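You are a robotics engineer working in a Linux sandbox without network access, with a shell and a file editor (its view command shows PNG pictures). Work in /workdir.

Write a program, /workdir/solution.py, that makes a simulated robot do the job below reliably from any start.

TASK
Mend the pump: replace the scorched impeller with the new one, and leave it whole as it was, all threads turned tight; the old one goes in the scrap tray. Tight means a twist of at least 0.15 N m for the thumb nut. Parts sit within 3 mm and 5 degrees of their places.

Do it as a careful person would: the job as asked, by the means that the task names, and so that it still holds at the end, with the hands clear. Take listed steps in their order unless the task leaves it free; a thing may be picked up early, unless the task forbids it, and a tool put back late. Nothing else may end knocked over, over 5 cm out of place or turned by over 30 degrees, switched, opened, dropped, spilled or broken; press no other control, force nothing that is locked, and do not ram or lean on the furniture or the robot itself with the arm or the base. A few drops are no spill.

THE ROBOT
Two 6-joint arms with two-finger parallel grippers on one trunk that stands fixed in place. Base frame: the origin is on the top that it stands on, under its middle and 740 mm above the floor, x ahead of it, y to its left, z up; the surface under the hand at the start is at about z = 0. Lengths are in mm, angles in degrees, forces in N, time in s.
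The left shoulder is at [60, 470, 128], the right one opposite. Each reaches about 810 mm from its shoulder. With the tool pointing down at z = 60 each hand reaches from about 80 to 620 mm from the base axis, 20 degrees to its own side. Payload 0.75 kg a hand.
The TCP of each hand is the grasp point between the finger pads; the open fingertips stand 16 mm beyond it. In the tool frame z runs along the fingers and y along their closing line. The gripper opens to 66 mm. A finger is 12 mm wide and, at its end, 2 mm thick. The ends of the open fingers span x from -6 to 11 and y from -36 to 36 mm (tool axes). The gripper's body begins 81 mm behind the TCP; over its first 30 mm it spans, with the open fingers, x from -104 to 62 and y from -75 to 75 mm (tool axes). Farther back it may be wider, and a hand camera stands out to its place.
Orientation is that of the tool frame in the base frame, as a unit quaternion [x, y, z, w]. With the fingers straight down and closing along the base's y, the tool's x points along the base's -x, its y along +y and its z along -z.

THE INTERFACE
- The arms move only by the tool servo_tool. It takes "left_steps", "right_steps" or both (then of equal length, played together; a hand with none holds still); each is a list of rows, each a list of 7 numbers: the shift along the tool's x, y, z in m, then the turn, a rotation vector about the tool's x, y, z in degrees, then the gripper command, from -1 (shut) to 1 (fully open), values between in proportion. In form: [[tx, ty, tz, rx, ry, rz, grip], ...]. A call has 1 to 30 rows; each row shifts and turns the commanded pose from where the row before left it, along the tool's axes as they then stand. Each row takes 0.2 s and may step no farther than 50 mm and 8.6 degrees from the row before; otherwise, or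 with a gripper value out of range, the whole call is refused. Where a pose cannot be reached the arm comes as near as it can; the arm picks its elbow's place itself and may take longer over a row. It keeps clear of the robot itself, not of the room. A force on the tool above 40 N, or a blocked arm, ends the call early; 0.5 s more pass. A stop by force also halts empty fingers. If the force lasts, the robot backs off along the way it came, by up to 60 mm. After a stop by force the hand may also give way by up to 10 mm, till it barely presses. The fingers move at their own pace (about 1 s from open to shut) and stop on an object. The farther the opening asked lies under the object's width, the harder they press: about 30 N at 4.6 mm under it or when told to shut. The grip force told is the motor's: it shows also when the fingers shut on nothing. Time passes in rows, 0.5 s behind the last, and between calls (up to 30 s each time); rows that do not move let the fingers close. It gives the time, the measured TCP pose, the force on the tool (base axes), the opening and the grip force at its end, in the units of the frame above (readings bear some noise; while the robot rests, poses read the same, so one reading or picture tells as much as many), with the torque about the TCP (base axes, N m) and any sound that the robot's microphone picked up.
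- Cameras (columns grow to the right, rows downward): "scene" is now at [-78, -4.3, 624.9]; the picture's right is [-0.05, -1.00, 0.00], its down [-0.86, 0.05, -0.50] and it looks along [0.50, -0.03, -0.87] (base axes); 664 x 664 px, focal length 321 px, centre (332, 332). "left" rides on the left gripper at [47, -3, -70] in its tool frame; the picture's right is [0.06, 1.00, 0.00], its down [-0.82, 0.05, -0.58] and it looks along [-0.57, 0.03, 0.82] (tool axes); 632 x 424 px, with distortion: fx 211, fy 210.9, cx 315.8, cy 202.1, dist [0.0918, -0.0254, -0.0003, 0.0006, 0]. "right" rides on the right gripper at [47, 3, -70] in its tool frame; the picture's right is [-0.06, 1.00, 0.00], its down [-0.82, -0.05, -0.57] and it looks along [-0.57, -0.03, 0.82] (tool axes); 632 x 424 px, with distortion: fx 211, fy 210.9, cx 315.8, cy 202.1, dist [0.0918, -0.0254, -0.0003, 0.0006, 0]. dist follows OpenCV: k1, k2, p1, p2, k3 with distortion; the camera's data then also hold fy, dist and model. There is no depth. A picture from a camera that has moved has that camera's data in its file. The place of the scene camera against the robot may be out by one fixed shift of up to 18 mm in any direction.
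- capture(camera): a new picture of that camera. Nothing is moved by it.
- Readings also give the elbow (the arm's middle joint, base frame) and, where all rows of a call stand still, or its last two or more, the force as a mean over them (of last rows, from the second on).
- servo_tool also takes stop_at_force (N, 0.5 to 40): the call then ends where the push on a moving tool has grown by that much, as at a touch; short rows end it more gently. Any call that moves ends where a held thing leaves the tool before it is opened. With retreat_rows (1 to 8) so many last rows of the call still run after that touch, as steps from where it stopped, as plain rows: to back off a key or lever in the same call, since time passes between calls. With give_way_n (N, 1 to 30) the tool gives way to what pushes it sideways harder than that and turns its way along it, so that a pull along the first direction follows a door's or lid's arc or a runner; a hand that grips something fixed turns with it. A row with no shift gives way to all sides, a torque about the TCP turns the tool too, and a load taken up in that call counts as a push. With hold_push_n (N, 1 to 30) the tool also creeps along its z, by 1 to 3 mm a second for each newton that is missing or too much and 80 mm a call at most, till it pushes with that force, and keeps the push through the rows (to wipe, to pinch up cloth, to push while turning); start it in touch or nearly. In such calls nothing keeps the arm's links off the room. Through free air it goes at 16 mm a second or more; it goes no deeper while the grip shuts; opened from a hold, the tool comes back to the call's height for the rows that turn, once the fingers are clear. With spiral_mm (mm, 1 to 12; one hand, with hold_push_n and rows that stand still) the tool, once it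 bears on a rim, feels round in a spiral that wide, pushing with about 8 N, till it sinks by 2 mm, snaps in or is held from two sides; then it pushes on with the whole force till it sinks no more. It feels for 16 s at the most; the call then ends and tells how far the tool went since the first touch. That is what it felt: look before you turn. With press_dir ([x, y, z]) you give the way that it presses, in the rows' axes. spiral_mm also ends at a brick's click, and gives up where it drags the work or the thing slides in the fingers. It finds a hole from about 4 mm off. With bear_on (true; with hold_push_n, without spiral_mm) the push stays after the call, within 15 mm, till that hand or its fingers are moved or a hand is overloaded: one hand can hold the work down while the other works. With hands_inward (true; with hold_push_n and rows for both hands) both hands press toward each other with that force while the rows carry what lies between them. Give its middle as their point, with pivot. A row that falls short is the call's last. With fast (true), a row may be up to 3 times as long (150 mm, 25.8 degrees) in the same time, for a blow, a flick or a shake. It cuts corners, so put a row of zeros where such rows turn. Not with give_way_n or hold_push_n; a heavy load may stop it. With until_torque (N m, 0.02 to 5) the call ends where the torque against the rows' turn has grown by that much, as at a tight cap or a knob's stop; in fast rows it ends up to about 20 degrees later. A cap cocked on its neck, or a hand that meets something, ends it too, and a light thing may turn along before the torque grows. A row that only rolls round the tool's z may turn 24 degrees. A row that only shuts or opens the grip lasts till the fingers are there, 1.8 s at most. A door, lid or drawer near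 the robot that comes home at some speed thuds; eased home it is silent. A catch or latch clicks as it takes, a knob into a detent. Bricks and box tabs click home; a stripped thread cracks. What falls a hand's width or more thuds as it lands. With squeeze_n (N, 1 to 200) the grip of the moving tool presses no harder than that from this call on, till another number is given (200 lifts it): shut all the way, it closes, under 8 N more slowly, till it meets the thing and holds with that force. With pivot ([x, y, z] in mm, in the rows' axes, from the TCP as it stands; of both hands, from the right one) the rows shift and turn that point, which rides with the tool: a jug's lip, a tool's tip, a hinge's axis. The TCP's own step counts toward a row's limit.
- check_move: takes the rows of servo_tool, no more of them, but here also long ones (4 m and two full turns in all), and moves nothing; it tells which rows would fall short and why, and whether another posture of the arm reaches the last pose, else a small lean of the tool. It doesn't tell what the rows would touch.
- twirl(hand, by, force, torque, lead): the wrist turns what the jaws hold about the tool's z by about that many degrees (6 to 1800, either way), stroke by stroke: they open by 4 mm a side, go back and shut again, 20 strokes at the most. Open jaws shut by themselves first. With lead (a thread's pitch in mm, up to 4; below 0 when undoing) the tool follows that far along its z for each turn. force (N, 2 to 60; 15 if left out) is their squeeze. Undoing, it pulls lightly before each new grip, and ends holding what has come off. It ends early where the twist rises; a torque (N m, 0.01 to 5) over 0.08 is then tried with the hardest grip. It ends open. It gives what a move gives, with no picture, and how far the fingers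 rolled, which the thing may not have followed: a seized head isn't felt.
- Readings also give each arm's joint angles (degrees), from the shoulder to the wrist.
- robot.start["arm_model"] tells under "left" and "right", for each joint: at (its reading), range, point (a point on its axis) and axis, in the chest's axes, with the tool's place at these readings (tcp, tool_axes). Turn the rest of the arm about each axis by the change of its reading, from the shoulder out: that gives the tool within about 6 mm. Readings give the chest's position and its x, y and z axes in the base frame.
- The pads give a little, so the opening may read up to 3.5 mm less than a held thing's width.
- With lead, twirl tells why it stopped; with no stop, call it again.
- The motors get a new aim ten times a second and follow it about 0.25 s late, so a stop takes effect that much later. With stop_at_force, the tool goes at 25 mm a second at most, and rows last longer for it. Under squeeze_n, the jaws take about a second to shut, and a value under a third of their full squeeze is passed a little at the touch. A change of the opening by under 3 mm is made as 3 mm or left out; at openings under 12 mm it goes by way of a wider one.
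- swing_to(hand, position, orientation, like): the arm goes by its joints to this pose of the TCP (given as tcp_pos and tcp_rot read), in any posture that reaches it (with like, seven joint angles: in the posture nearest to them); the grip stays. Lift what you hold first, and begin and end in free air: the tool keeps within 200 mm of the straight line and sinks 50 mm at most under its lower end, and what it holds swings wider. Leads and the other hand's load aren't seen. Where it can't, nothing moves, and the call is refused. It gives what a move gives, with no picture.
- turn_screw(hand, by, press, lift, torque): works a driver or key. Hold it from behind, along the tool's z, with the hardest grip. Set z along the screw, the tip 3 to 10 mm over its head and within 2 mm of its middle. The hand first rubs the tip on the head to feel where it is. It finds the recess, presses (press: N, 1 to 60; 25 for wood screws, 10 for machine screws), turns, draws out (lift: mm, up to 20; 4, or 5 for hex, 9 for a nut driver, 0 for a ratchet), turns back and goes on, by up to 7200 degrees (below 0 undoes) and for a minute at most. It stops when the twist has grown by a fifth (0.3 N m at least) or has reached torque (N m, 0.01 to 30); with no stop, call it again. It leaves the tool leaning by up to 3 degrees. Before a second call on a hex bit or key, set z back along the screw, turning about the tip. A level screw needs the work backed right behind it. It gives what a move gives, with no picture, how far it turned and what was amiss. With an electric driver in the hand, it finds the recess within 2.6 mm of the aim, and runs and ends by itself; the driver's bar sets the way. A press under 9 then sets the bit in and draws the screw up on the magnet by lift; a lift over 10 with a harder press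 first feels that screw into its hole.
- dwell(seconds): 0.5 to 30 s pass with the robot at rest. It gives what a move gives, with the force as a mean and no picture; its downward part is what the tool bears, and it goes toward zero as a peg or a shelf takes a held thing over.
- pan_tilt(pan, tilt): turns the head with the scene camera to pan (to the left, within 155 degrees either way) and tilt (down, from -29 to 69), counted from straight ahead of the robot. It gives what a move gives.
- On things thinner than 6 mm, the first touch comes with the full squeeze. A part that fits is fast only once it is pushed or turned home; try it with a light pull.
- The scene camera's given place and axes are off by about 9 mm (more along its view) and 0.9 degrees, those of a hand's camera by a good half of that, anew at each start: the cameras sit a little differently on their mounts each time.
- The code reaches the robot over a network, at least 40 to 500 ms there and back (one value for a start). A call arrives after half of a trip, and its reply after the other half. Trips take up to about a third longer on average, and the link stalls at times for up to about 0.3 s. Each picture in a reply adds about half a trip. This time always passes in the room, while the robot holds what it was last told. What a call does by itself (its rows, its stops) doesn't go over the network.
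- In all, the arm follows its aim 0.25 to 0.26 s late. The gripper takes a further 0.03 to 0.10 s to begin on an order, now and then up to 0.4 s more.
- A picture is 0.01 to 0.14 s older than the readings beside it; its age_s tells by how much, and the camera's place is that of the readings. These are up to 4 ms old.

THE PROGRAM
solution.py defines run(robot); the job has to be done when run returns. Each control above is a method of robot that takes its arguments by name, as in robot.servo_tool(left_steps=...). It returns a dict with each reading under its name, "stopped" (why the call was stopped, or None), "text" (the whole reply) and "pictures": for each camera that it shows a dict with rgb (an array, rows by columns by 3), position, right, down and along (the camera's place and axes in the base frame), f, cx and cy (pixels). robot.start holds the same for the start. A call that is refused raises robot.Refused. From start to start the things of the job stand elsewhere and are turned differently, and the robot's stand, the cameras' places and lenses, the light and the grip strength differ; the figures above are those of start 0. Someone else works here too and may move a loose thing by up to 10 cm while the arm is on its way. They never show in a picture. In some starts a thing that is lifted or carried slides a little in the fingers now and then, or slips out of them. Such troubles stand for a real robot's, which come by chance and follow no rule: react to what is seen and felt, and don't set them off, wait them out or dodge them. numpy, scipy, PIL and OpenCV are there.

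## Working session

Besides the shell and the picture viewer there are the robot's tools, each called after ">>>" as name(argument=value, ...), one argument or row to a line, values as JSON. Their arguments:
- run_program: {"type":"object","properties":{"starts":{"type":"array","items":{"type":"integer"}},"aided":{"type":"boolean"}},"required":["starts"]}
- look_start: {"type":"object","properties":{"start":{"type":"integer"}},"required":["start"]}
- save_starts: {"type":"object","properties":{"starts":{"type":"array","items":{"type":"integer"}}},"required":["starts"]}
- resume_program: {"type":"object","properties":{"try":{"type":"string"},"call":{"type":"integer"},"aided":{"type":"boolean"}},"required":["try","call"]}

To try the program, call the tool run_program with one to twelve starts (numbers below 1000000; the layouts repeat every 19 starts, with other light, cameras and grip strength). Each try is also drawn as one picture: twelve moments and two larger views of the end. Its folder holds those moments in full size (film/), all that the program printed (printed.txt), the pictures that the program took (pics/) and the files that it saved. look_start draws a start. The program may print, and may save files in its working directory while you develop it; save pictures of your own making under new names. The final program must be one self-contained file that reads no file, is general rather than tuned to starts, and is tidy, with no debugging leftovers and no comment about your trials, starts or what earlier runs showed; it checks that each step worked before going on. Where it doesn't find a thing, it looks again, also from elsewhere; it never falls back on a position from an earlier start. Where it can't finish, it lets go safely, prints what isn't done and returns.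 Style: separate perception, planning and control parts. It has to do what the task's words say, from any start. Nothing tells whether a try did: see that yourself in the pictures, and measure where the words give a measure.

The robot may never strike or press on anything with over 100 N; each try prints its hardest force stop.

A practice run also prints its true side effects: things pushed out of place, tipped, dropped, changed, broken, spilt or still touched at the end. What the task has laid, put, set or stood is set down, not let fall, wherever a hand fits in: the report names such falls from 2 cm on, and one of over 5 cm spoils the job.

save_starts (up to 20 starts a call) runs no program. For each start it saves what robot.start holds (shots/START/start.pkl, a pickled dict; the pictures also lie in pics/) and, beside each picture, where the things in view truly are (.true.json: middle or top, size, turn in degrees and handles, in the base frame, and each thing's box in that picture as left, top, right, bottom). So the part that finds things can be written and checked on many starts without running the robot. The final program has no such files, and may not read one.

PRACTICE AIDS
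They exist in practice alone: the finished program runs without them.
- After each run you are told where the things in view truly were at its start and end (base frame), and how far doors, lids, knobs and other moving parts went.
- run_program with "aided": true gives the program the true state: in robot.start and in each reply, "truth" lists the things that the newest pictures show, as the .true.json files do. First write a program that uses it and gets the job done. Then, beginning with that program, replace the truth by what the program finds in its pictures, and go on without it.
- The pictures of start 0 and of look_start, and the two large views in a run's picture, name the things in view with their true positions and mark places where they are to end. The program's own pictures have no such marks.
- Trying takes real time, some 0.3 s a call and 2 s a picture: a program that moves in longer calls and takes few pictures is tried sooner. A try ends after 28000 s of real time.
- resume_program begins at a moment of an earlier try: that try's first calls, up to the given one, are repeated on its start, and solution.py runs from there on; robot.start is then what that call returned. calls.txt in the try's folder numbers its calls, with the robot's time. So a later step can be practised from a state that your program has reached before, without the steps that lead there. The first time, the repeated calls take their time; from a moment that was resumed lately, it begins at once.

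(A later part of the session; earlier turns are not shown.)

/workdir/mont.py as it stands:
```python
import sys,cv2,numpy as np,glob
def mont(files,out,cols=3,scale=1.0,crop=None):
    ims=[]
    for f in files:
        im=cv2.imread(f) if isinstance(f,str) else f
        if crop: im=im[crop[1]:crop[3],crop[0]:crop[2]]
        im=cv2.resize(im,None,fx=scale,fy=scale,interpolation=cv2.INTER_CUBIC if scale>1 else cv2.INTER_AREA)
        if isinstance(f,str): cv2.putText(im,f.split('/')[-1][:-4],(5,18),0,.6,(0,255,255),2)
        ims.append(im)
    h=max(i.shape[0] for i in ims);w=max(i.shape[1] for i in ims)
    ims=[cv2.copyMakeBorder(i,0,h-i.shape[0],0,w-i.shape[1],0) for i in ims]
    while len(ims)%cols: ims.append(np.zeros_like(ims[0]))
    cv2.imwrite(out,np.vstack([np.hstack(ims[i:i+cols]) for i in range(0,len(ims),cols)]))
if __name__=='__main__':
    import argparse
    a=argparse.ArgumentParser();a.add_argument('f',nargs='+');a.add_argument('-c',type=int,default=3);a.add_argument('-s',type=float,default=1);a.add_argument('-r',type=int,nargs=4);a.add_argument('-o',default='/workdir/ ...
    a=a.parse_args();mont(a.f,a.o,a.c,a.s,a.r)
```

```bash
cd /workdir; cat src/6_job.py
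```

```text
# ========================================================================================= the job

ROUGH, FINE = (1., 1.5, 1.2, 2.), (.55, .8, .8, 1.)
STROKE = 96             # the roll of one stroke on a nut
SNAG = 9                # a pull of so many N is more than a loose part takes
HEAVY = 16              # a little more than this pull lifts the motor
PRESS = 32              # more than any push fit takes
TIGHT = .25             # N m beyond the wrist's friction


class Bench:
    """Finds, takes, carries and puts things, and keeps the world up to date."""

    def __init__(self, robot):
        self.robot, self.world = robot, World()
        self.hands = [Hand(robot, 'left'), Hand(robot, 'right')]
        self.scene_shift = np.zeros(3)

    # ---- getting about

    def travel(self, hand, goal, *ignored):
        hand.follow(plan_way(hand, goal, self.world.blocks(hand.load, *ignored)))

    def rest(self, hand):
        if hand.parked:
            return
        goal = at(270, 390 * hand.outward) @ tool_at(230, 0)
        if self.world.pump is None:
            hand.move(goal)
        else:
            self.travel(hand, goal)
        hand.parked = True

    def engage(self, hand):
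        """Clears the bench for this hand. Before its first work it is calibrated on the pump."""
        for other in self.hands:
            if other is not hand:
                self.rest(other)
        if not hand.calibrated:
            self.calibrate(hand)
            self.hover_over_pump(hand)

    def calibrate(self, hand):
        for roll in (0, 50, -100):
            if roll:
                hand.move(hand.pose @ at(yaw=roll))
            hand.calibrate()
            if hand.calibrated:
                return
        raise Trouble(f'the {hand.side} camera does not make out its fingers')

    def hover_over_pump(self, hand):
        """Looks at the pump from above, or from as near as the hand gets, and corrects the hand by it."""
        top = max(block.top for block in self.world.blocks())
        views = [at(*self.world.pump[:2, 3]) @ at(y=hand.outward * aside) @ tool_at(top + height, yaw)
                 for aside in (0, 60, 120, 180) for height in (45, 25) for yaw in (0, 180, 30, -30)]
        for view in itertools.islice(filter(hand.reaches, views), 0, 8, 2):
            self.travel(hand, view)
            if self.fix(hand, hand.look(), leeway=70):
                return
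        raise PumpLost('the pump is not seen from above')

    # ---- seeing

    def scene(self):
        view = View(self.robot.capture(camera='scene')['pictures']['scene'])
        view.pose = shifted(view.pose, self.scene_shift)
        return view

    def head_turns(self):
        """Scene views, one after the other, each with the head turned elsewhere."""
        yield self.scene()
        for pan, tilt in ((0, 58), (25, 55), (-25, 55), (0, 58)):
            self.robot.pan_tilt(pan=pan, tilt=tilt)
            yield self.scene()

    def survey(self):
        """Finds mat, pump, tray and new impeller, and gives the hand that suits the pump best."""
        world = self.world
        for hand in self.hands:
            self.rest(hand)
        for view in self.head_turns():
            mat = find_mat(view)
            if mat:
                world.mat, world.mat_half = mat
                pump = find_pump(view, world.pump_shape(), lambda point: world.inset(point) > 0)
                if pump.holds(.5, 60):
                    break
        else:
            raise Trouble('the pump is not found')
        world.pump = at(*pump.pose[:2, 3], 0, yaw_of(pump.pose))
        hand = max(self.hands, key=lambda h: ease(h, [raised(world.pump @ seat, 70) for seat in NUT_SEATS]))
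        self.engage(hand)
        world.pump = shifted(world.pump, -hand.shift * [1, 1, 0])
        hand.shift = hand.shift * [0, 0, 1]
        self.scene_shift = world.pump[:3, 3] - pump.pose[:3, 3]
        view.pose = shifted(view.pose, self.scene_shift)
        world.mat, world.mat_half = find_mat(view)
        for thing in (world.tray, world.new):
            thing.pose = next(iter(self.candidates(view, thing)), None)
        world.clutter = clutter(view)
        return hand

    def relocate_pump(self):
        """Looks for the pump all around its last place."""
        world = self.world
        for hand in self.hands:
            self.rest(hand)
        for view in self.head_turns():
            fit = find_pump_near(view, world.pump_shape(), world.pump)
            if fit.holds(.5, 40):
                top = view.on_level(view.project(apply(fit.pose, MOTOR_CENTRE)), MOTOR_CENTRE[2])[0]
                pump = at(*top[:2], 0, yaw_of(fit.pose))
                if not within(offset(pump, world.pump), (15, 1, 1, 6)):
                    world.pump = pump
                return
        raise Trouble('the pump is not found')

    def fix(self, hand, view, unsure=None, leeway=0):
        """Corrects the hand's pose, and the view's, by the pump in the view."""
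        shape, pump = self.world.pump_shape(unsure), self.world.pump
        fit = track_pump(view, shape, pump, leeway)
        if not leeway and not fit.holds(.6, 40):
            fit = best_of([fit, track_pump(view, shape, pump, 30)])
        if fit.holds(.5, 30):
            hand.correct(pump @ inv(fit.pose) @ hand.pose)
            view.pose = hand.pose @ hand.mount
        return fit.holds(.5, 30)

    def see_pump(self, hand, unsure=None, leeway=0):
        view = self.see_load(hand) if hand.load else hand.look()
        if not self.fix(hand, view, unsure, leeway):
            raise PumpLost('the pump is not seen clearly')
        return view

    def see_load(self, hand):
        """Measures how the load sits in the fingers. Gives the view, with the load masked."""
        view, part = hand.look(), hand.load.part
        fit = track_part(view, part, hand.load_pose, (2, 3, 3, 3))
        slid = [at(z=depth) for depth in np.arange(0, part.height - part.hold, 5)]
        swung = [at(*PAD) @ pitched(angle) @ at(*-PAD) for angle in range(-60, 61, 12)]
        for moves, good in ((slid, .65), (swung, .55)):
            if not fit.holds(good):
                seeds = [hand.pose @ move @ hand.hold for move in moves]
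                fit = best_of([fit, *(track_part(view, part, T, (6, 6, 15, 15), leeway=20) for T in seeds)])
        if not fit.holds(.45):
            raise Askew(hand)
        hand.hold = inv(hand.pose) @ fit.pose
        view.hide(part.shape, fit.pose)
        return view

    def candidates(self, view, thing):
        """Where the view shows the thing's colour and no other known thing is; the likeliest first."""
        world = self.world
        others = [world.pose_of(other) for other in world.things if other is not thing and other.part is thing.part]
        for other in world.things:
            if other.seat is not None:
                view.hide(other.part.shape, world.pose_of(other))
        view.hide(MOTOR, world.pump)
        places = [T for T in colour_places(view, thing.part) if world.within_bounds(T[:3, 3])
                  and all(pose is None or apart(T, pose) > 20 for pose in others)]
        last = world.pump if thing.pose is None else thing.pose
        return sorted(places, key=lambda T: apart(T, last) - 2 * min(0, world.inset(T[:3, 3])))

    def spot(self, hand, thing):
        """Looks for a loose thing from where the hand is, and notes its pose if it is found."""
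        view, part = self.see_load(hand) if hand.load else hand.look(), thing.part
        seen = view.hidden.copy()
        places = self.candidates(view, thing)[:3]
        view.hidden = seen
        if thing.pose is not None and all(apart(place, thing.pose) > 15 for place in places):
            places.append(part.stood(thing.pose))
        tracked = Fit()
        if thing.pose is not None and tilt_of(thing.pose) > FALLEN:
            tracked = track_part(view, part, thing.pose, (6, 6, 8, 8), leeway=30)
        found = (find_part(view, part, place) for place in places if view.looks_down_on(place))
        for fit in itertools.chain(found, [tracked]):
            fit = best_of([fit, tracked])
            if convinces(view, part, fit) and self.world.may_lie(part, fit.pose):
                thing.pose = fit.pose
                return True
        return False

    def search(self, thing):
        """Finds a thing that is not where it was: by the scene camera, then from above."""
        world = self.world
        for hand in self.hands:
            if not hand.load:
                self.rest(hand)
        last = world.pump if thing.pose is None else thing.pose
        grid = [world.mat @ at(x, y) for x in (-160, -40, 80) for y in range(-300, 301, 150)]
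        places = self.candidates(self.scene(), thing)[:3] + sorted([last, *grid], key=lambda T: apart(T, last))
        for place in places:
            hand = next((h for h in self.hands if h.load), None) or max(self.hands, key=lambda h: ease(h, [place]))
            self.engage(hand)
            height = MAT_Z + thing.part.height + 55 + thing.part.radius
            views = [at(*place[:2, 3]) @ tool_at(height, yaw) for yaw in range(0, 360, 45)]
            blocks = world.blocks(hand.load)
            views = [raised(T, max(0, lift_needed(apply(T, hand_points(hand)), blocks))) for T in views]
            best = pick_pose(hand, world, views, hand_points(hand), [], 0)
            if best is not None:
                self.travel(hand, views[best])
                if self.spot(hand, thing):
                    return
        raise Trouble(f'the {thing.part.name} is not found')

    # ---- taking and putting

    def close_in(self, hand, thing, grip, watch):
        """Brings the open fingers round the thing; watch() looks and updates what is known."""
        part = thing.part
        for back, tolerance in ((min(part.height - part.hold + 6, 30), ROUGH), (0, FINE)):
            def goal():
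                return self.world.pose_of(thing) @ backed(grip, back)

            hand.move(goal(), step=4)
            snags = 0
            for left in reversed(range(5)):
                hand.settle(goal(), tolerance)
                snags += hand.blocked
                if hand.blocked or not back:
                    hand.relax()
                watch()
                if within(offset(hand.pose, goal()), 2 * np.array(tolerance)):
                    break
                if snags > 1 or not left:
                    raise Mishap(f'the fingers do not get round the {part.name}')

    def shut_on(self, hand, thing):
        hand.grip(0)
        if all(abs(hand.gap - gap) > 3 for gap in thing.part.gaps):
            raise Mishap(f'the fingers shut to {hand.gap} mm on the {thing.part.name}')

    def carry(self, hand, thing, tool):
        """Notes that the thing is in the fingers, which gripped it at this pose of the tool."""
        hand.load, hand.hold = thing, inv(tool) @ self.world.pose_of(thing)
        thing.seat = thing.pose = None

    def reach_on_pump(self, hand, thing, grip):
        self.engage(hand)
        hand.grip(thing.part.opening)
        self.travel(hand, raised(self.world.pose_of(thing) @ grip, hover_lift(thing.part)))
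        self.see_pump(hand, leeway=40)

    def choose_grip(self, thing, preferred):
        """The hand that is to take a loose thing, the preferred one if it can, and its grip."""
        for look_first in (thing.pose is None, True):
            if look_first:
                self.search(thing)
            options = []
            for hand in sorted(self.hands, key=lambda h: h is not preferred):
                grip = plan_grip(hand, self.world, thing)
                if grip is not None:
                    options.append((grip_room(self.world, thing, grip), hand, grip))
                    if options[-1][0] > 5:
                        break
            if options:
                return max(options, key=lambda option: option[0])[1:]
        raise Trouble(f'the {thing.part.name} is out of reach')

    def pick_up(self, thing, preferred):
        """Takes a loose thing from the bench, with the preferred hand if it can. Gives the hand."""
        world, part = self.world, thing.part
        for _ in range(8):
            hand, grip = self.choose_grip(thing, preferred)
            self.engage(hand)
            if hand.gap_order != part.opening:
                hand.grip(part.opening)
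            self.travel(hand, thing.pose @ backed(grip, hover_lift(part)), thing)
            if not self.spot(hand, thing):
                self.search(thing)
                continue
            grip = plan_grip(hand, world, thing)
            if grip is not None and hovers(hand, part, thing.pose @ grip):
                break
        else:
            raise Mishap(f'the {part.name} does not stay put')

        def watch():
            view = hand.look()
            fit = levelled(view, part, track_part(view, part, thing.pose, (4, 4, 4, 5), leeway=10))
            if not fit.holds(.4):
                raise Mishap(f'the {part.name} is no longer between the fingers')
            thing.pose = fit.pose

        try:
            self.close_in(hand, thing, grip, watch)
            self.shut_on(hand, thing)
        except Mishap:
            world.snags.extend(apply(thing.pose @ grip, fingertips(part.opening)))
            raise
        self.carry(hand, thing, hand.pose)
        hand.move(raised(hand.pose, 30), step=6)
        self.see_load(hand)
        return hand

    def fetch(self, thing, hands, skew=20):
        """Gets a loose thing into one of these hands, in a grip that differs by at most skew from one from above.

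        It is put down and taken anew if it has to be turned up, or handed over by the other hand.
        """
        for _ in range(8):
            hand = next((h for h in self.hands if h.load is thing), None) or self.pick_up(thing, hands[0])
            if hand in hands and skew_of(hand.hold) <= skew:
                return hand
            self.park(hand, [hand] if hand in hands else self.hands)
        raise Trouble(f'the {thing.part.name} cannot be taken by its top')

    @staticmethod
    def lower(hand, limit):
        """Lowers the load till it bears, or else to the limit. Gives whether it bears."""
        free = [hand.force[2]]
        while hand.load_pose[2, 3] > limit and len(free) < 100:
            if hand.push([0, 0, -2.5]) < 1.5 and hand.force[2] > np.median(free) + 3:
                return True
            free.append(min(hand.force[2], np.median(free) + 2))
        return False

    def set_down(self, hand, place):
        """Lowers the load onto its place, lets go, rises and sees how it lies.

        A load that is put down leaning may swing in the fingers, and is then hardly felt to bear.
        """
        thing, part = hand.load, hand.load.part
        hand.move(raised(place, 12) @ inv(hand.hold), step=5)
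        if not self.lower(hand, place[2, 3] - 25) and tilt_of(place) < 10:
            raise Mishap(f'the {part.name} finds nothing to stand on')
< truncated lines 328-356 >
...vel(hand, over(part.entry + 22))
        self.see_pump(hand, leeway=40)
        hand.settle(over(part.entry + 20), FINE, tries=5)
        self.see_pump(hand)
        hand.move(over(part.entry + 9), step=2)
        friction, stalls = [hand.force[2]], 0
        for _ in range(80):
            self.see_pump(hand)
            miss = offset(goal, hand.load_pose)
            if miss[2] > part.entry + 2:
                friction.append(hand.force[2])
            push, home = hand.force - [0, 0, np.median(friction)], miss[2] < depth
            if home and push[2] > force:
                return
            stalls += not home and push[2] > TOUCH
            if stalls > 24:
                break
            hand.push(*plan_push(part, miss, push, home))
        raise Mishap(f'the {part.name} sticks {miss[2]:.1f} mm over its seat')

    def press_home(self, hand, thing):
        """Presses straight on the middle of the thing, with the shut fingertips, till it is heard to snap on."""
        def snapped():
            return hand.heard.rfind('snap') > hand.heard.rfind('pop')

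        part = thing.part
        grip = plan_grip(hand, self.world, thing)
        top = self.world.pose_of(thing) @ raised(grip, part.height - part.hold) @ at(x=-PAD[0])
        hand.grip(0)
        for height in (9, 2.5):
            hand.move(raised(top, height), step=4)
            self.see_pump(hand, unsure=thing)
            hand.settle(raised(top, height), FINE)
        for _ in range(30):
            miss = offset(hand.pose, top)
            if snapped() or miss[2] > 5:
                break
            sideways = giving_way(hand.force, 1) if hand.force[2] > 2 * TOUCH else .7 * miss[:2]
            hand.push([*sideways, -2.5 if hand.force[2] < PRESS else 0], .5 * miss[3:])
        hand.relax()
        hand.move(raised(top, 12), step=4, free=False)
        hand.grip(part.opening)
        if not snapped():
            raise Mishap(f'the {part.name} does not snap on')

    def draw_off(self, hand, thing, limit):
        """Pulls the gripped thing up, with limit N at most, till it is clear of the studs.

        A pull that nears the motor's weight is ended with a tug, so that the motor stays behind.
        If the thing holds fast it is let go on its seat. Gives whether it came off.
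        """
        start, seat = hand.pose, thing.seat
        for _ in range(50):
            way, pull = offset(start, hand.pose), -hand.force[2]
            if not hand.load and way[2] > 4 and pull < SNAG:
                self.carry(hand, thing, start)
            if pull > (SNAG if hand.load else limit) or not hand.load and way[2] > 9:
                break
            if seat[2, 3] + way[2] > STUD_TOP + 5:
                self.see_load(hand)
                return True
            if hand.load:
                hand.push([*(giving_way(hand.force) - .4 * way[:2]), 4])
            else:
                hand.push([*-.4 * way[:2], 2.5 if pull < HEAVY else 20])
        hand.move(start, step=3, free=False)
        hand.release(thing.part.opening)
        thing.seat = seat
        return False

    def recover(self):
        """After a mishap: frees the fingers and rises."""
        for hand in self.hands:
            if hand.parked:
                continue
            if not hand.load:
                hand.release(min(max(hand.gap + 10, hand.gap_order), hand.OPEN))
            for lift in (45, 25):
                if hand.reaches(raised(hand.pose, lift)):
                    hand.move(raised(hand.pose, lift), step=4, free=False)
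                    break


class Repair(Bench):
    """The steps of the repair. Each starts from the world as it is, so that it can be repeated."""

    worker = None

    def steps(self):
        world = self.world
        return [('find the pump', self.begin),
                *((f'take off nut {i + 1}', self.take_off_nut, nut) for i, nut in enumerate(world.nuts)),
                ('take off the housing', self.take_off_housing),
                ('put the scorched impeller in the tray', self.scrap_old_impeller),
                ('fit the new impeller', self.fit_new_impeller),
                ('put the housing back', self.fit_housing),
                *((f'tighten nut {i + 1}', self.fit_nut, nut, NUT_SEATS[i]) for i, nut in enumerate(world.nuts)),
                ('check the pump', self.inspect)]

    def attempt(self, step, *arguments, tries=6):
        for remaining in reversed(range(tries)):
            try:
                return step(*arguments)
            except Mishap as mishap:
                if not remaining:
                    raise
                print(f'{mishap}; trying again')
                if isinstance(mishap, Slip):
                    mishap.thing.pose = self.world.landing(mishap.thing)
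                try:
                    self.recover()
                    if isinstance(mishap, PumpLost):
                        self.relocate_pump()
                    if isinstance(mishap, Askew):
                        self.park(mishap.hand, [mishap.hand])
                except Mishap as second:
                    print(second)

    def begin(self):
        self.worker = self.survey()

    def hands_for(self, *poses):
        """The hands that can work at these poses, the one that does so most easily first."""
        poses = [raised(T, TIP + 50) for T in poses]
        hands = sorted(self.hands, key=lambda hand: -ease(hand, poses))
        return [hand for hand in hands if ease(hand, poses) > 8]

    def put_aside(self, thing):
        self.park(self.fetch(thing, [self.worker]), [self.worker])

    # ---- nuts

    def nut_grip(self, hand, seat, way):
        """The grip at the start of a stroke (way: 1 tightens, -1 undoes), in the nut's frame."""
        middle = max((0, 180), key=lambda yaw: hand.spare(self.world.pump @ seat @ tool_at(NUT.hold, yaw))[5])
        return tool_at(NUT.hold, middle + way * STROKE / 2)

    def watch_nut(self, hand, nut):
        """Measures the nut's height over its seat."""
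        view = self.see_pump(hand, unsure=nut)
        fit = track_part(view, NUT, self.world.pose_of(nut), (.5, 5, 1, 1))
        if not fit.holds(.5):
            raise Mishap('the nut is not seen on its stud')
        nut.seat = raised(nut.seat, (inv(self.world.pump) @ fit.pose)[2, 3] - nut.seat[2, 3])
        return nut.seat[2, 3] - NUT_SEATS[0][2, 3]

    def reach_nut(self, hand, nut, grip):
        self.reach_on_pump(hand, nut, grip)
        self.close_in(hand, nut, grip, lambda: self.watch_nut(hand, nut))

    def stay_over(self, hand, nut, grip):
        height = self.watch_nut(hand, nut)
        goal = self.world.pose_of(nut) @ grip
        if abs(offset(hand.pose, goal)[5]) > 5:
            hand.move(goal)
        if not within(offset(hand.pose, goal), (1.3, 1.8, 2, 5)):
            hand.settle(goal, (.8, 1.2, 1.2, 2))
            hand.relax()
        return height

    @staticmethod
    def stroke(way, rate=24):
        """The rows of one stroke on a nut and those of the way back with open fingers."""
        ahead = [(0, 0)] + [(way * rate, 0)] * (STROKE // rate) + [(0, 0)]
        back = [(0, NUT.opening)] + [(-way * 24, NUT.opening)] * (STROKE // 24) + [(0, NUT.opening)]
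        return ahead, back

    def take_off_nut(self, nut):
        """Undoes the nut till it rises no more, lifts it off and parks it."""
        hand = self.worker
        if nut.seat is not None:
            grip = self.nut_grip(hand, nut.seat, -1)
            self.reach_nut(hand, nut, grip)
            heights = []
            for _ in range(30):
                hand.roll(2 * sum(self.stroke(-1), []))
                heights.append(self.stay_over(hand, nut, grip))
                if len(heights) > 2 and heights[-1] < heights[-3] + .3:
                    hand.settle(self.world.pose_of(nut) @ grip, FINE)
                    self.shut_on(hand, nut)
                    if self.draw_off(hand, nut, SNAG):
                        break
                    heights.clear()
            else:
                raise Trouble('a nut does not come off')
        self.put_aside(nut)

    def fit_nut(self, nut, seat):
        hand = self.worker
        grip = self.nut_grip(hand, seat, 1)
        if nut.seat is None:
            self.fetch(nut, [hand])
            hand.hold = hand.hold @ at(yaw=yaw_of(inv(hand.hold) @ inv(grip)))
            self.insert(hand, seat, depth=THREAD_LENGTH + 2, force=3)
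            hand.load, nut.seat = None, raised(seat, THREAD_LENGTH)
            hand.roll(sum(self.stroke(1), []))
            hand.relax()
        else:
            self.reach_nut(hand, nut, grip)
        friction = []
        for _ in range(45):
            height = self.stay_over(hand, nut, grip)
            if height > 2:
                hand.roll(2 * sum(self.stroke(1), []))
                continue
            ahead, back = self.stroke(1, rate=8)
            if hand.roll(ahead, until_torque=.15):
                friction.append(hand.twist)
                hand.roll(back)
                continue
            tight = self.tighten(hand, TIGHT + np.clip(np.median(friction or [0]), .04, .1))
            hand.release(NUT.opening)
            if tight:
                break
        else:
            raise Trouble('a nut does not run down its thread')
        if self.watch_nut(hand, nut) > 1.5:
            raise Trouble('a nut binds over its seat')
        hand.move(raised(hand.pose, hover_lift(NUT)), step=5)

    @staticmethod
    def tighten(hand, twist):
        for _ in range(12):
            hand.roll([(3, 0)])
            if hand.twist > twist:
                return True
        return False

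    # ---- housing

    def take_off_housing(self):
        housing = self.world.housing
        if housing.seat is not None:
            self.take_from_pump(self.worker, housing, HEAVY)
        self.put_aside(housing)

    def take_from_pump(self, hand, thing, limit):
        grip = plan_grip(hand, self.world, thing)
        if grip is None:
            raise Trouble(f'the {thing.part.name} is out of reach')
        self.reach_on_pump(hand, thing, grip)
        self.close_in(hand, thing, grip, lambda: self.see_pump(hand))
        self.shut_on(hand, thing)
        if not self.draw_off(hand, thing, limit):
            raise Mishap(f'the {thing.part.name} does not come off')

    def fit_housing(self):
        hand, housing = self.worker, self.world.housing
        if housing.seat is not None:
            self.take_from_pump(hand, housing, HEAVY)
        self.insert(self.fetch(housing, [hand]), HOUSING_SEAT, depth=2, force=7.5)
        self.leave_on_pump(hand, HOUSING_SEAT)
        self.check_seat(hand, housing)

    @staticmethod
    def leave_on_pump(hand, seat):
        thing = hand.load
        hand.release(thing.part.opening)
        thing.seat = seat
        hand.move(raised(hand.pose, hover_lift(thing.part)), step=3)

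    def check_seat(self, hand, thing):
        view, pose = self.see_pump(hand, unsure=thing), self.world.pose_of(thing)
        fit = track_part(view, thing.part, pose, (2, 3, 3, 3))
        if not fit.holds(.5) or not within(offset(fit.pose, pose), (2, 2.2, 3.5, 4.5)):
            raise Mishap(f'the {thing.part.name} does not sit on its seat')

    # ---- impellers

    def scrap_old_impeller(self):
        world, old, tray = self.world, self.world.old, self.world.tray
        if tray.pose is None:
            self.search(tray)
        if old.seat is not None:
            at_pump = self.hands_for(world.pose_of(old))
            hand = next((h for h in at_pump if h in self.hands_for(tray.pose)), self.worker)
            self.take_from_pump(hand, old, 2 * HEAVY)
        elif old.pose is not None:
            self.search(old)
        for _ in range(5):
            if world.in_tray(old):
                return
            hand = self.fetch(old, self.hands_for(tray.pose), skew=180)
            floor = raised(upright(tray.pose), TRAY_FLOOR)
            place = plan_discard(hand, world, floor, world.blocks(old, tray))
            if place is None:
                raise Trouble('the tray is out of reach')
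            self.travel(hand, raised(place, 45) @ inv(hand.hold))
            if not self.see_tray(hand):
                self.search(tray)
            elif apart(tray.pose, floor) < 20:
                self.set_down(hand, shifted(place, tray.pose[:3, 3] + [0, 0, TRAY_FLOOR] - floor[:3, 3]))
        raise Mishap('the scorched impeller is not in the tray')

    def see_tray(self, hand):
        view, tray = self.see_load(hand), self.world.tray
        fit = track_part(view, TRAY, upright(tray.pose), (15, 4, .5, 6), leeway=40)
        if fit.holds(.5, 15) and colour_share(view, TRAY, fit.pose) > .5:
            tray.pose = upright(fit.pose)
            return True
        return False

    def fit_new_impeller(self):
        world, new = self.world, self.world.new
        if new.seat is not None:
            self.take_from_pump(self.worker, new, 2 * HEAVY)
        hand = self.fetch(new, self.hands_for(world.pump @ IMPELLER_SEAT))
        place = plan_put(hand, world, turns_of(world.pump @ IMPELLER_SEAT, 90), [])
        if place is None:
            raise Trouble('the shaft is out of reach')
        seat = inv(world.pump) @ place
        hand.heard = ''
        self.insert(hand, seat, depth=5)
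        self.leave_on_pump(hand, seat)
        self.press_home(hand, new)
        self.check_seat(hand, new)

    def inspect(self):
        """Tries every nut once more, and sees to it that the scorched impeller still lies in the tray."""
        hand = self.worker
        for nut, seat in zip(self.world.nuts, NUT_SEATS):
            self.reach_nut(hand, nut, self.nut_grip(hand, seat, 1))
            self.shut_on(hand, nut)
            tight = self.tighten(hand, TIGHT + .03)
            hand.release(NUT.opening)
            hand.move(raised(hand.pose, hover_lift(NUT)), step=5)
            if not tight:
                self.fit_nut(nut, seat)
        self.scrap_old_impeller()

    def leave(self):
        """Puts down whatever is still held, right below the hand if need be, and takes the hands clear."""
        for hand in self.hands:
            with contextlib.suppress(Trouble):
                if hand.load:
                    self.park(hand, [hand])
            try:
                if hand.load:
                    self.lower(hand, MAT_Z - 25)
                    hand.release(hand.load.part.opening)
                if not hand.parked:
                    self.recover()
                    self.rest(hand)
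            except Trouble as trouble:
                print(f'The {hand.side} hand is not clear: {trouble}.')


def run(robot):
    repair = Repair(robot)
    steps = repair.steps()
    try:
        while steps:
            repair.attempt(*steps[0][1:])
            steps.pop(0)
        print('The pump is mended.')
    except Trouble as trouble:
        print(f'Giving up: {trouble}. Not done: {"; ".join(step[0] for step in steps)}.')
    repair.leave()
```

```bash
cd /workdir; sed -n 322,360p src/6_job.py; cat src/3_perception.py
```

```text
        A load that is put down leaning may swing in the fingers, and is then hardly felt to bear.
        """
        thing, part = hand.load, hand.load.part
        hand.move(raised(place, 12) @ inv(hand.hold), step=5)
        if not self.lower(hand, place[2, 3] - 25) and tilt_of(place) < 10:
            raise Mishap(f'the {part.name} finds nothing to stand on')
        if hand.load_pose[2, 3] > place[2, 3] + 10:
            self.world.avoid(place[:3, 3])
            raise Mishap(f'something lies where the {part.name} is to go')
        thing.pose = hand.load_pose
        hand.release(part.opening)
        hand.move(raised(hand.pose, hover_lift(part)), step=6)
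        if not self.spot(hand, thing):
            self.search(thing)

    def park(self, hand, hands):
        """Puts the load on a free spot of the mat that these hands reach."""
        world, thing = self.world, hand.load
        spot = plan_parking(world, thing, hands)
        place = None if spot is None else plan_set_down(hand, world, spot, world.blocks(thing))
        if place is None:
            raise Trouble(f'there is no spot to put the {thing.part.name} down')
        self.travel(hand, raised(place, 32) @ inv(hand.hold))
        with contextlib.suppress(Askew):
            self.see_load(hand)
        self.set_down(hand, place)

    def insert(self, hand, seat, depth, force=-np.inf):
        """Lowers the load, guided by pictures, till it is at most depth over its seat and bears with the force."""
        part, goal = hand.load.part, self.world.pump @ seat

        def over(height):
            return raised(goal, height) @ inv(hand.hold)

        self.travel(hand, over(part.entry + 22))
        self.see_pump(hand, leeway=40)
        hand.settle(over(part.entry + 20), FINE, tries=5)
        self.see_pump(hand)
        hand.move(over(part.entry + 9), step=2)
# ====================================================================================== perception

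MAT_TINT = np.array([.75, 1, .89])      # the mat's colour in white light
COLOURS = {
    'green': lambda r, g, b: (r < .88 * g) & (b < 1.03 * g) & (g > 20),
    'blue': lambda r, g, b: (b > 1.25 * g) & (b > 1.6 * r) & (b > 30),
    'red': lambda r, g, b: (r > 1.35 * g) & (b > .82 * g) & (r > 30),
    'brown': lambda r, g, b: (r > 1.33 * g) & (r < 2.2 * g) & (b > .55 * g) & (b < .84 * g) & (r > 25),
    'brass': lambda r, g, b: (r > .98 * g) & (r < 1.45 * g) & (b < np.where(g > 200, .72, .57) * g) & (r > 25),
    'white': lambda r, g, b: (abs(b - g) < .12 * g) & (abs(r - g) < .11 * g) & (g > 100),
    'wood': lambda r, g, b: (r > .9 * g) & (r > 1.1 * b) & (r > 50),
}


def balanced(image):
    """The picture without its colour cast, which the mat gives away."""
    pixels = image[::4, ::4].reshape(-1, 3)
    r, g, b = pixels.T
    mat = pixels[(r < .85 * g) & (b < 1.03 * g) & (g > 30)]
    if len(mat) < 200:
        return image
    return image * (MAT_TINT / np.median(mat / mat[:, 1:2], 0)).astype(np.float32)


class View:
    """A picture with its lens, the camera's pose, and a mask of the pixels to leave out."""

    def __init__(self, picture):
        self.image = balanced(cv2.GaussianBlur(picture['rgb'].astype(np.float32), (0, 0), .6))
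        self.focal = np.array([picture['f'], picture.get('fy', picture['f'])])
        self.centre = np.array([picture['cx'], picture['cy']])
        self.dist = np.array(picture.get('dist', np.zeros(5)), float)
        axes = np.column_stack([picture['right'], picture['down'], picture['along']])
        self.pose = make(Rotation.from_matrix(axes).as_matrix(), picture['position'])
        self.hidden = np.zeros(self.image.shape[:2], np.uint8)
        self._edge_maps = None

    @property
    def eye(self):
        return self.pose[:3, 3]

    def depth(self, points):
        return (np.asarray(points) - self.eye) @ self.pose[:3, 2]

    def looks_down_on(self, T):
        return unit(self.eye - T[:3, 3])[2] > .45

    def project(self, points):
        p = apply(inv(self.pose), points)
        x, y = np.clip(p[..., :2].T / np.maximum(p[..., 2], 1), -1.9, 1.9)
        k1, k2, p1, p2, k3 = self.dist
        r2 = x * x + y * y
        s = np.minimum(r2, 3.2)
        k = 1 + s * (k1 + s * (k2 + s * k3))
        u = x * k + 2 * p1 * x * y + p2 * (r2 + 2 * x * x)
        v = y * k + p1 * (r2 + 2 * y * y) + 2 * p2 * x * y
        return np.stack([u, v], -1) * self.focal + self.centre

    def rays(self, pixels):
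        K = np.array([[self.focal[0], 0, self.centre[0]], [0, self.focal[1], self.centre[1]], [0, 0, 1]])
        xy = cv2.undistortPoints(np.asarray(pixels, float).reshape(-1, 1, 2), K, self.dist)[:, 0]
        return unit(np.column_stack([xy, np.ones(len(xy))])) @ self.pose[:3, :3].T

    def on_level(self, pixels, z):
        """Where the pixels' rays meet the level z."""
        rays = self.rays(pixels)
        return self.eye + rays * ((z - self.eye[2]) / np.minimum(rays[:, 2], -.05))[:, None]

    def shows(self, pixels, margin=3):
        size = np.array(self.hidden.shape[::-1])
        inside = ((pixels > margin) & (pixels < size - 1 - margin)).all(1)
        u, v = np.where(inside[:, None], np.rint(pixels), 0).astype(int).T
        return inside & (self.hidden[v, u] == 0)

    def sample(self, pixels):
        u, v = np.moveaxis(np.asarray(pixels, np.float32), -1, 0).copy()
        return cv2.remap(self.image, u, v, cv2.INTER_LINEAR, borderMode=cv2.BORDER_REPLICATE)

    def mask(self, colour):
        return (COLOURS[colour](*np.moveaxis(self.image, -1, 0)) & (self.hidden == 0)).astype(np.uint8)

    def _hide(self, polygon):
        polygon = [np.rint(polygon).astype(np.int32)]
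        cv2.fillPoly(self.hidden, polygon, 1)
        cv2.polylines(self.hidden, polygon, True, 1, 4)

    def hide(self, shape, T):
        for hull in shape.hulls:
            self._hide(cv2.convexHull(self.project(apply(T, hull)).astype(np.float32))[:, 0])

    def hide_fingers(self, tool, gap):
        for corners in finger_shape(gap).hulls:
            p = self.project(apply(tool, corners))
            self._hide([*p[:3], p[2] + 600 * unit(p[3] - p[2]), p[0] + 600 * unit(p[4] - p[0])])

    def edge_maps(self, bins=8):
        """For each direction, how clearly an edge with that normal passes near each pixel."""
        if self._edge_maps is None:
            gx, gy = (cv2.Sobel(self.image, cv2.CV_32F, *d, scale=1 / 8) for d in ((1, 0), (0, 1)))
            xx, yy, xy = (gx * gx).sum(2), (gy * gy).sum(2), (gx * gy).sum(2)
            strength, angle = (xx + yy) / (xx + yy + 100), np.arctan2(2 * xy, xx - yy)
            self._edge_maps = []
            for k in range(bins):
                m = strength * np.maximum(np.cos(angle - 2 * np.pi * k / bins), 0) ** 2
                m = cv2.dilate(m.astype(np.float32), np.ones((2, 2), np.uint8))
                m = cv2.GaussianBlur(m, (0, 0), 1)
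                self._edge_maps.append(m - .7 * cv2.blur(m, (15, 15)))
        return self._edge_maps


class Fit(NamedTuple):
    pose: np.ndarray = None
    share: float = 0    # of the model's edge points that lie on edges of the picture
    count: int = 0

    def holds(self, share, count=12):
        return self.share >= share and self.count >= count


def best_of(fits):
    return max(fits, key=lambda fit: fit.share * fit.count / (fit.count + 10), default=Fit())


def outline(view, shape, T):
    """The shape's edge points that the view shows, with their pixels and their normals there."""
    points, tangents = shape.edges(apply(inv(T), view.eye))
    pixels = view.project(apply(T, points))
    along = view.project(apply(T, points + .1 * tangents)) - pixels
    keep = view.shows(pixels) & (np.hypot(*along.T) > .02) & (view.depth(apply(T, points)) > 10)
    return points[keep], pixels[keep], unit(along[keep])[:, ::-1] * [-1, 1]


def edges_near(view, pixels, normals, reach, count=3, floor=5.):
    """Offsets and strengths of the sharpest changes of colour along each normal."""
    s = np.arange(-reach - 1, reach + 1.01, .5)
    line = pixels[:, None] + s[None, :, None] * normals[:, None]
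    along = (normals[:, ::-1] * [1, -1])[:, None]
    strip = sum(view.sample(line + k * along) for k in (-1, 0, 1)) / 3
    slope = np.linalg.norm(strip[:, 2:] - strip[:, :-2], axis=2)
    before, here, after = slope[:, :-2], slope[:, 1:-1], slope[:, 2:]
    peaks = np.where((here >= before) & (here > after) & (here > floor), here, 0)
    offsets = s[2:-2] + .25 * (before - after) / np.minimum(before - 2 * here + after, -1e-6)
    best = np.argsort(-peaks, 1)[:, :count]
    strengths = np.take_along_axis(peaks, best, 1)
    return np.where(strengths > 0, np.take_along_axis(offsets, best, 1), 1e3), strengths


def fit_edges(sights, T, centre, spread, reaches=(5, 3, 2, 1.5), prior=None):
    """Moves pose T till the edges of each (view, shape) lie on those of the picture.

    spread tells how far off the prior (T if left out) may be: sideways, in height, tilt and yaw.
    reaches tells how many pixels around each edge are searched, round by round.
    """
    prior = T if prior is None else prior
    side, height, tilt, yaw = spread
    stiffness = 1 / np.r_[side, side, height, np.radians([tilt, tilt, yaw])] ** 2
    for reach in reaches:
        seen = [(view, *outline(view, shape, T)) for view, shape in sights]
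        seen = [sight for sight in seen if len(sight[1])]
        if sum(len(sight[1]) for sight in seen) < 8:
            return Fit(T)
        pixels, normals = (np.vstack([sight[k] for sight in seen]) for k in (2, 3))
        offsets, strengths = map(np.vstack, zip(*[edges_near(v, p, n, reach) for v, _, p, n in seen]))

        def across(pose):
            moved = np.vstack([view.project(apply(pose, points)) for view, points, *_ in seen])
            return ((moved - pixels) * normals).sum(1)

        J = np.column_stack([across(nudged(T, d, centre)) / d.sum() for d in np.diag([.05] * 3 + [1e-3] * 3)])
        for width in np.geomspace(reach * .6, max(.45, reach * .15), 6):
            gaps = offsets - across(T)[:, None]
            scores = strengths / (strengths + 15) / (1 + (gaps / width) ** 2) ** 2
            chosen = np.arange(len(gaps)), scores.argmax(1)
            miss, weight = gaps[chosen], scores[chosen] / width ** 2
            back = inv(T) @ prior
            pull = np.r_[apply(back, centre) - centre, rotvec(back[:3, :3])]
            step = np.linalg.solve(J.T @ (J * weight[:, None]) + np.diag(stiffness),
                                   J.T @ (weight * miss) + stiffness * pull)
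            T = nudged(T, step, centre)
    hits = abs(miss) < .8
    return Fit(T, float(hits.mean()), int(hits.sum()))


def slide(view, shape, poses, centre, radius, keep=4):
    """Slides each pose's outline over the picture by up to radius pixels; gives the best poses."""
    maps = [np.pad(m, radius) for m in view.edge_maps()]
    size, found = 2 * radius + 1, []
    for T in poses:
        _, pixels, normals = outline(view, shape, T)
        if len(pixels) < 8:
            continue
        bins = np.rint(np.arctan2(normals[:, 1], normals[:, 0]) / np.pi * len(maps)).astype(int) % len(maps)
        score = sum(maps[k][v:v + size, u:u + size] for (u, v), k in zip(np.rint(pixels).astype(int), bins))
        dv, du = np.unravel_index(score.argmax(), score.shape)
        middle = apply(T, centre)
        ray = view.rays(view.project(middle) + [du - radius, dv - radius])[0]
        moved = view.eye + ray * view.depth(middle) / view.depth(view.eye + ray)
        found.append((score.max() / (len(pixels) + 10), shifted(T, moved - middle)))
    return [T for _, T in sorted(found, key=lambda item: -item[0])[:keep]]


def along_sight(view, T, centre, distances):
    ray = unit(apply(T, centre) - view.eye)
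    return [shifted(T, ray * d) for d in distances]


def colour_places(view, part, least=.2):
    """Poses for the part, upright on the mat, wherever a patch of its colour has a likely size."""
    mask = cv2.morphologyEx(view.mask(part.colour), cv2.MORPH_CLOSE, np.ones((3, 3), np.uint8))
    places = []
    for contour in cv2.findContours(mask, cv2.RETR_EXTERNAL, cv2.CHAIN_APPROX_NONE)[0]:
        if len(contour) < 8:
            continue
        rim = view.on_level(contour[:, 0], MAT_Z + part.middle)[:, :2].astype(np.float32)
        middle, (length, width), yaw = cv2.minAreaRect(rim)
        if length < width:
            length, width, yaw = width, length, yaw + 90
        if least < cv2.contourArea(rim) / part.area < 3 and length < 4 * min(width, part.radius):
            places.append(at(*middle, MAT_Z, yaw))
    return places


def find_mat(view):
    """The pose and the half sizes of the green mat; its x axis points away from the robot."""
    contours = cv2.findContours(view.mask('green'), cv2.RETR_EXTERNAL, cv2.CHAIN_APPROX_NONE)[0]
    if not contours:
        return None
    rim = view.on_level(max(contours, key=cv2.contourArea)[:, 0], MAT_Z)
    middle, size, yaw = cv2.minAreaRect(rim[:, :2].astype(np.float32))
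    quarters = round(yaw / 90)
    half = np.roll(size, quarters) / 2
    return (at(*middle, MAT_Z, yaw - 90 * quarters), half) if half.min() > 100 else None


def find_pump(view, shape, is_on_mat):
    """The whole pump in a picture from afar, found by its white housing."""
    fits = []
    for place in colour_places(view, HOUSING):
        top = view.on_level(view.project(apply(place, HOUSING.centre)), HOUSING_SEAT[2, 3] + HOUSING.middle)[0]
        if is_on_mat(top):
            turns = [at(*top[:2], 0, yaw) for yaw in range(0, 360, 10)]
            fits += [fit_edges([(view, shape)], T, MOTOR_CENTRE, (10, 10, 1, 10), (3, 2, 1.5))
                     for T in slide(view, shape, turns, MOTOR_CENTRE, 12, keep=6)]
    return best_of(fits)


def find_pump_near(view, shape, pose):
    """The pump, whole or not, in a picture from afar, up to two hands' widths from a pose."""
    turns = [pose @ at(x, y, 0, yaw) for x in (-60, 60) for y in (-60, 60) for yaw in range(-48, 49, 8)]
    return best_of(fit_edges([(view, shape)], T, MOTOR_CENTRE, (10, 10, 1, 10), (3, 2, 1.5))
                   for T in slide(view, shape, [pose, *turns], MOTOR_CENTRE, 40, keep=10))


def track_pump(view, shape, pose, leeway=0):
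    """The pump near a known pose. With leeway, it is searched for that many pixels around."""
    if not leeway:
        return fit_edges([(view, shape)], pose, MOTOR_CENTRE, (3, 3, .8, 1.5), (6, 4, 2, 1.5))
    turns = [T @ at(yaw=yaw) for T in along_sight(view, pose, MOTOR_CENTRE, range(-24, 25, 8))
             for yaw in (-9, -4.5, 0, 4.5, 9)]
    return best_of(fit_edges([(view, shape)], T, MOTOR_CENTRE, (30, 30, 10, 20), (6, 4, 2, 1.5))
                   for T in slide(view, shape, turns, MOTOR_CENTRE, leeway))


def track_part(view, part, pose, spread, leeway=0):
    """A part near a known pose. With leeway, it is also searched for that many pixels around."""
    seeds = [pose]
    if leeway:
        seeds += slide(view, part.shape, along_sight(view, pose, part.centre, (-6, 0, 6)), part.centre, leeway, 2)
    return best_of(fit_edges([(view, part.shape)], T, part.centre, spread) for T in seeds)


def levelled(view, part, fit):
    """The fit made upright, unless the part clearly leans."""
    if fit.count and tilt_of(fit.pose) < part.plumb:
        return track_part(view, part, part.stood(fit.pose), (5, 5, .3, 5))
    return fit


def fallen_poses(view, part, place):
    """The ways in which the part may lie on the mat after a fall, in the line of sight to the place."""
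    pixel, poses = view.project(apply(place, part.centre)), []
    for (tilt, spin), yaw in itertools.product(part.falls, range(0, 360, 15)):
        T = part.laid(at(yaw=yaw) @ pitched(tilt) @ at(yaw=spin))
        middle = apply(T, part.centre)
        poses.append(shifted(T, view.on_level(pixel, middle[2])[0] - middle))
    return poses


def which_way_up(view, pose):
    """The fit of a nut that stands on one of its faces. Upside down, its boss shows as a ring on top."""
    fit = track_part(view, NUT, NUT.stood(pose if tilt_of(pose) < 90 else pose @ NUT_FLIP), (10, 10, 1, 15))
    boss = Shape()
    boss.ring([0, 0, NUT.height], 7, 32)
    _, pixels, normals = outline(view, boss, fit.pose)
    if len(pixels) < 8:
        return fit
    strengths = edges_near(view, pixels, normals, 2 * view.focal[0] / view.depth(pose[:3, 3]), floor=0)[1][:, 0]
    if np.percentile(strengths, 75) > 2.5 + .04 * np.median(view.sample(pixels[None]).sum(2)):
        return track_part(view, NUT, fit.pose @ NUT_FLIP, (10, 10, 1, 15))
    return fit


def find_part(view, part, place):
    """A part near a place, however it lies. It is taken to stand upright unless another pose fits clearly better."""
    def best_fit(poses, tilt, keep):
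        return best_of(fit_edges([(view, part.shape)], T, part.centre, (10, 10, tilt, 15), (6, 5, 4, 3, 2, 1.5))
                       for T in slide(view, part.shape, poses, part.centre, 30, keep))

    places = along_sight(view, place, part.centre, (-6, 2, 10))
    best = best_fit([T @ at(yaw=yaw) for T in places for yaw in range(0, part.symmetry, 6)], 1, 6)
    if part is not NUT and best.count and not best.holds(.82):
        turns = [at(yaw=yaw_of(inv(place) @ best.pose) + yaw) for yaw in (-12, -6, 0, 6, 12)]
        leans = np.vstack([circle(np.radians(angle), n) for angle, n in ((3, 4), (8, 6), (16, 8), (28, 10))])
        leaning = best_fit([nudged(T @ turn, np.r_[0, 0, 0, lean], part.centre)
                            for T in places[:2] for turn in turns for lean in leans], 12, 6)
        if leaning.count and leaning.count > best.count * (1 + tilt_of(leaning.pose) / 100):
            best = leaning
    if not best.holds(.92):
        fallen = best_fit(fallen_poses(view, part, place), 8, 16)
        if fallen.count:
            spun = [fallen.pose @ at(yaw=spin) for spin in range(0, part.symmetry, 5)]
            fallen = best_of([fallen, best_fit(spun, 8, 4)])
        if fallen.count * fallen.share > 1.15 * best.count * best.share:
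            best = fallen
    if part is NUT and best.count and abs(tilt_of(best.pose) - 90) > 45:
        return which_way_up(view, best.pose)
    return levelled(view, part, best)


def colour_share(view, part, pose):
    """How much of the part's outline, as far as it is in sight, is filled with its colour."""
    inside = np.zeros_like(view.hidden)
    for hull in part.shape.hulls:
        cv2.fillConvexPoly(inside, cv2.convexHull(np.rint(view.project(apply(pose, hull))).astype(np.int32)), 1)
    inside &= view.hidden == 0
    return (inside & view.mask(part.colour)).sum() / max(inside.sum(), 1)


def convinces(view, part, fit):
    """A very good fit needs no help from the part's colour, which shadow and glare may spoil."""
    return (fit.holds(.8, 45) or fit.holds(.7, 160)
            or fit.holds(.55, 20) and colour_share(view, part, fit.pose) > .25)


def clutter(view):
    """Points of the mat's level where the picture shows wood: pegs, rails and the bench."""
    return view.on_level(np.argwhere(view.mask('wood'))[:, ::-1], MAT_Z)[:, :2]


def find_fingers(sights):
    """Where the fingers truly are, in the frame of the tool as read; sights are (view, gap)."""
    sights = [(view, finger_shape(gap)) for view, gap in sights]
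    (view, shape), tips, told = sights[-1], np.array([0, 0, 10.]), np.eye(4)
    seeds = slide(view, shape, along_sight(view, told, tips, range(-16, 21, 2)), tips, 35)
    return best_of(fit_edges(sights, T, view.eye, (6, 6, .4, .4), (4, 3, 2), told) for T in seeds)
```

```bash
cd /workdir; python lv.py 045_start91 25 27 29 33 -c 2 -s 1.3; cat lv.py
```

```text
import pickle,sys,glob,cv2,numpy as np,argparse
from mont import mont
def load(run): return pickle.load(open(glob.glob(f'/workdir/runs/{run}/log.pkl')[0],'rb'))
def pic(l):
    p=dict(l['pic']);p['rgb']=cv2.imdecode(p['rgb'],1);return p
def getview(l):
    import prog
    v=prog.View(pic(l))
    if 'pose' in l: v.pose=l['pose']@l['mount'];v.hide_fingers(l['pose'],l['gap'])
    return v
def show(items,cols=3,scale=1,crop=None,fits=True):
    ims=[]
    for name,l in items:
        im=pic(l)['rgb'][:,:,::-1].copy();o=np.zeros(2)
        if crop: im=im[crop[1]:crop[3],crop[0]:crop[2]];o=np.array(crop[:2])
        im=cv2.resize(im,None,fx=scale,fy=scale,interpolation=cv2.INTER_CUBIC if scale>1 else cv2.INTER_AREA)
        txt=''
        for f,col in zip(l['fits'][-3:] if fits else [],[(0,0,255),(255,0,255),(0,255,255)]):
            for p in f['pix']:
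                q=(p-o+.5)*scale-.5;cv2.circle(im,(int(q[0]*16),int(q[1]*16)),14,col,-1,cv2.LINE_AA,4)
            txt+=f" {f['share']:.2f}"
        cv2.putText(im,f"{name} {l['where'][-40:]}{txt}",(3,14),0,.45,(0,255,255),1);ims.append(im)
    mont(ims,'/workdir/v/a.png',cols)
if __name__=='__main__':
    a=argparse.ArgumentParser();a.add_argument('i',nargs='+');a.add_argument('-c',type=int,default=3);a.add_argument('-s',type=float,default=1);a.add_argument('-r',type=int,nargs=4);a.add_argument('-n',action='store_true')
    a=a.parse_args();items=[]
    for x in a.i:
        if '_' in x: L=load(x);run=x
        else: items.append((run[-3:]+':'+x,L[int(x)]))
    show(items,a.c,a.s,a.r,not a.n)
```

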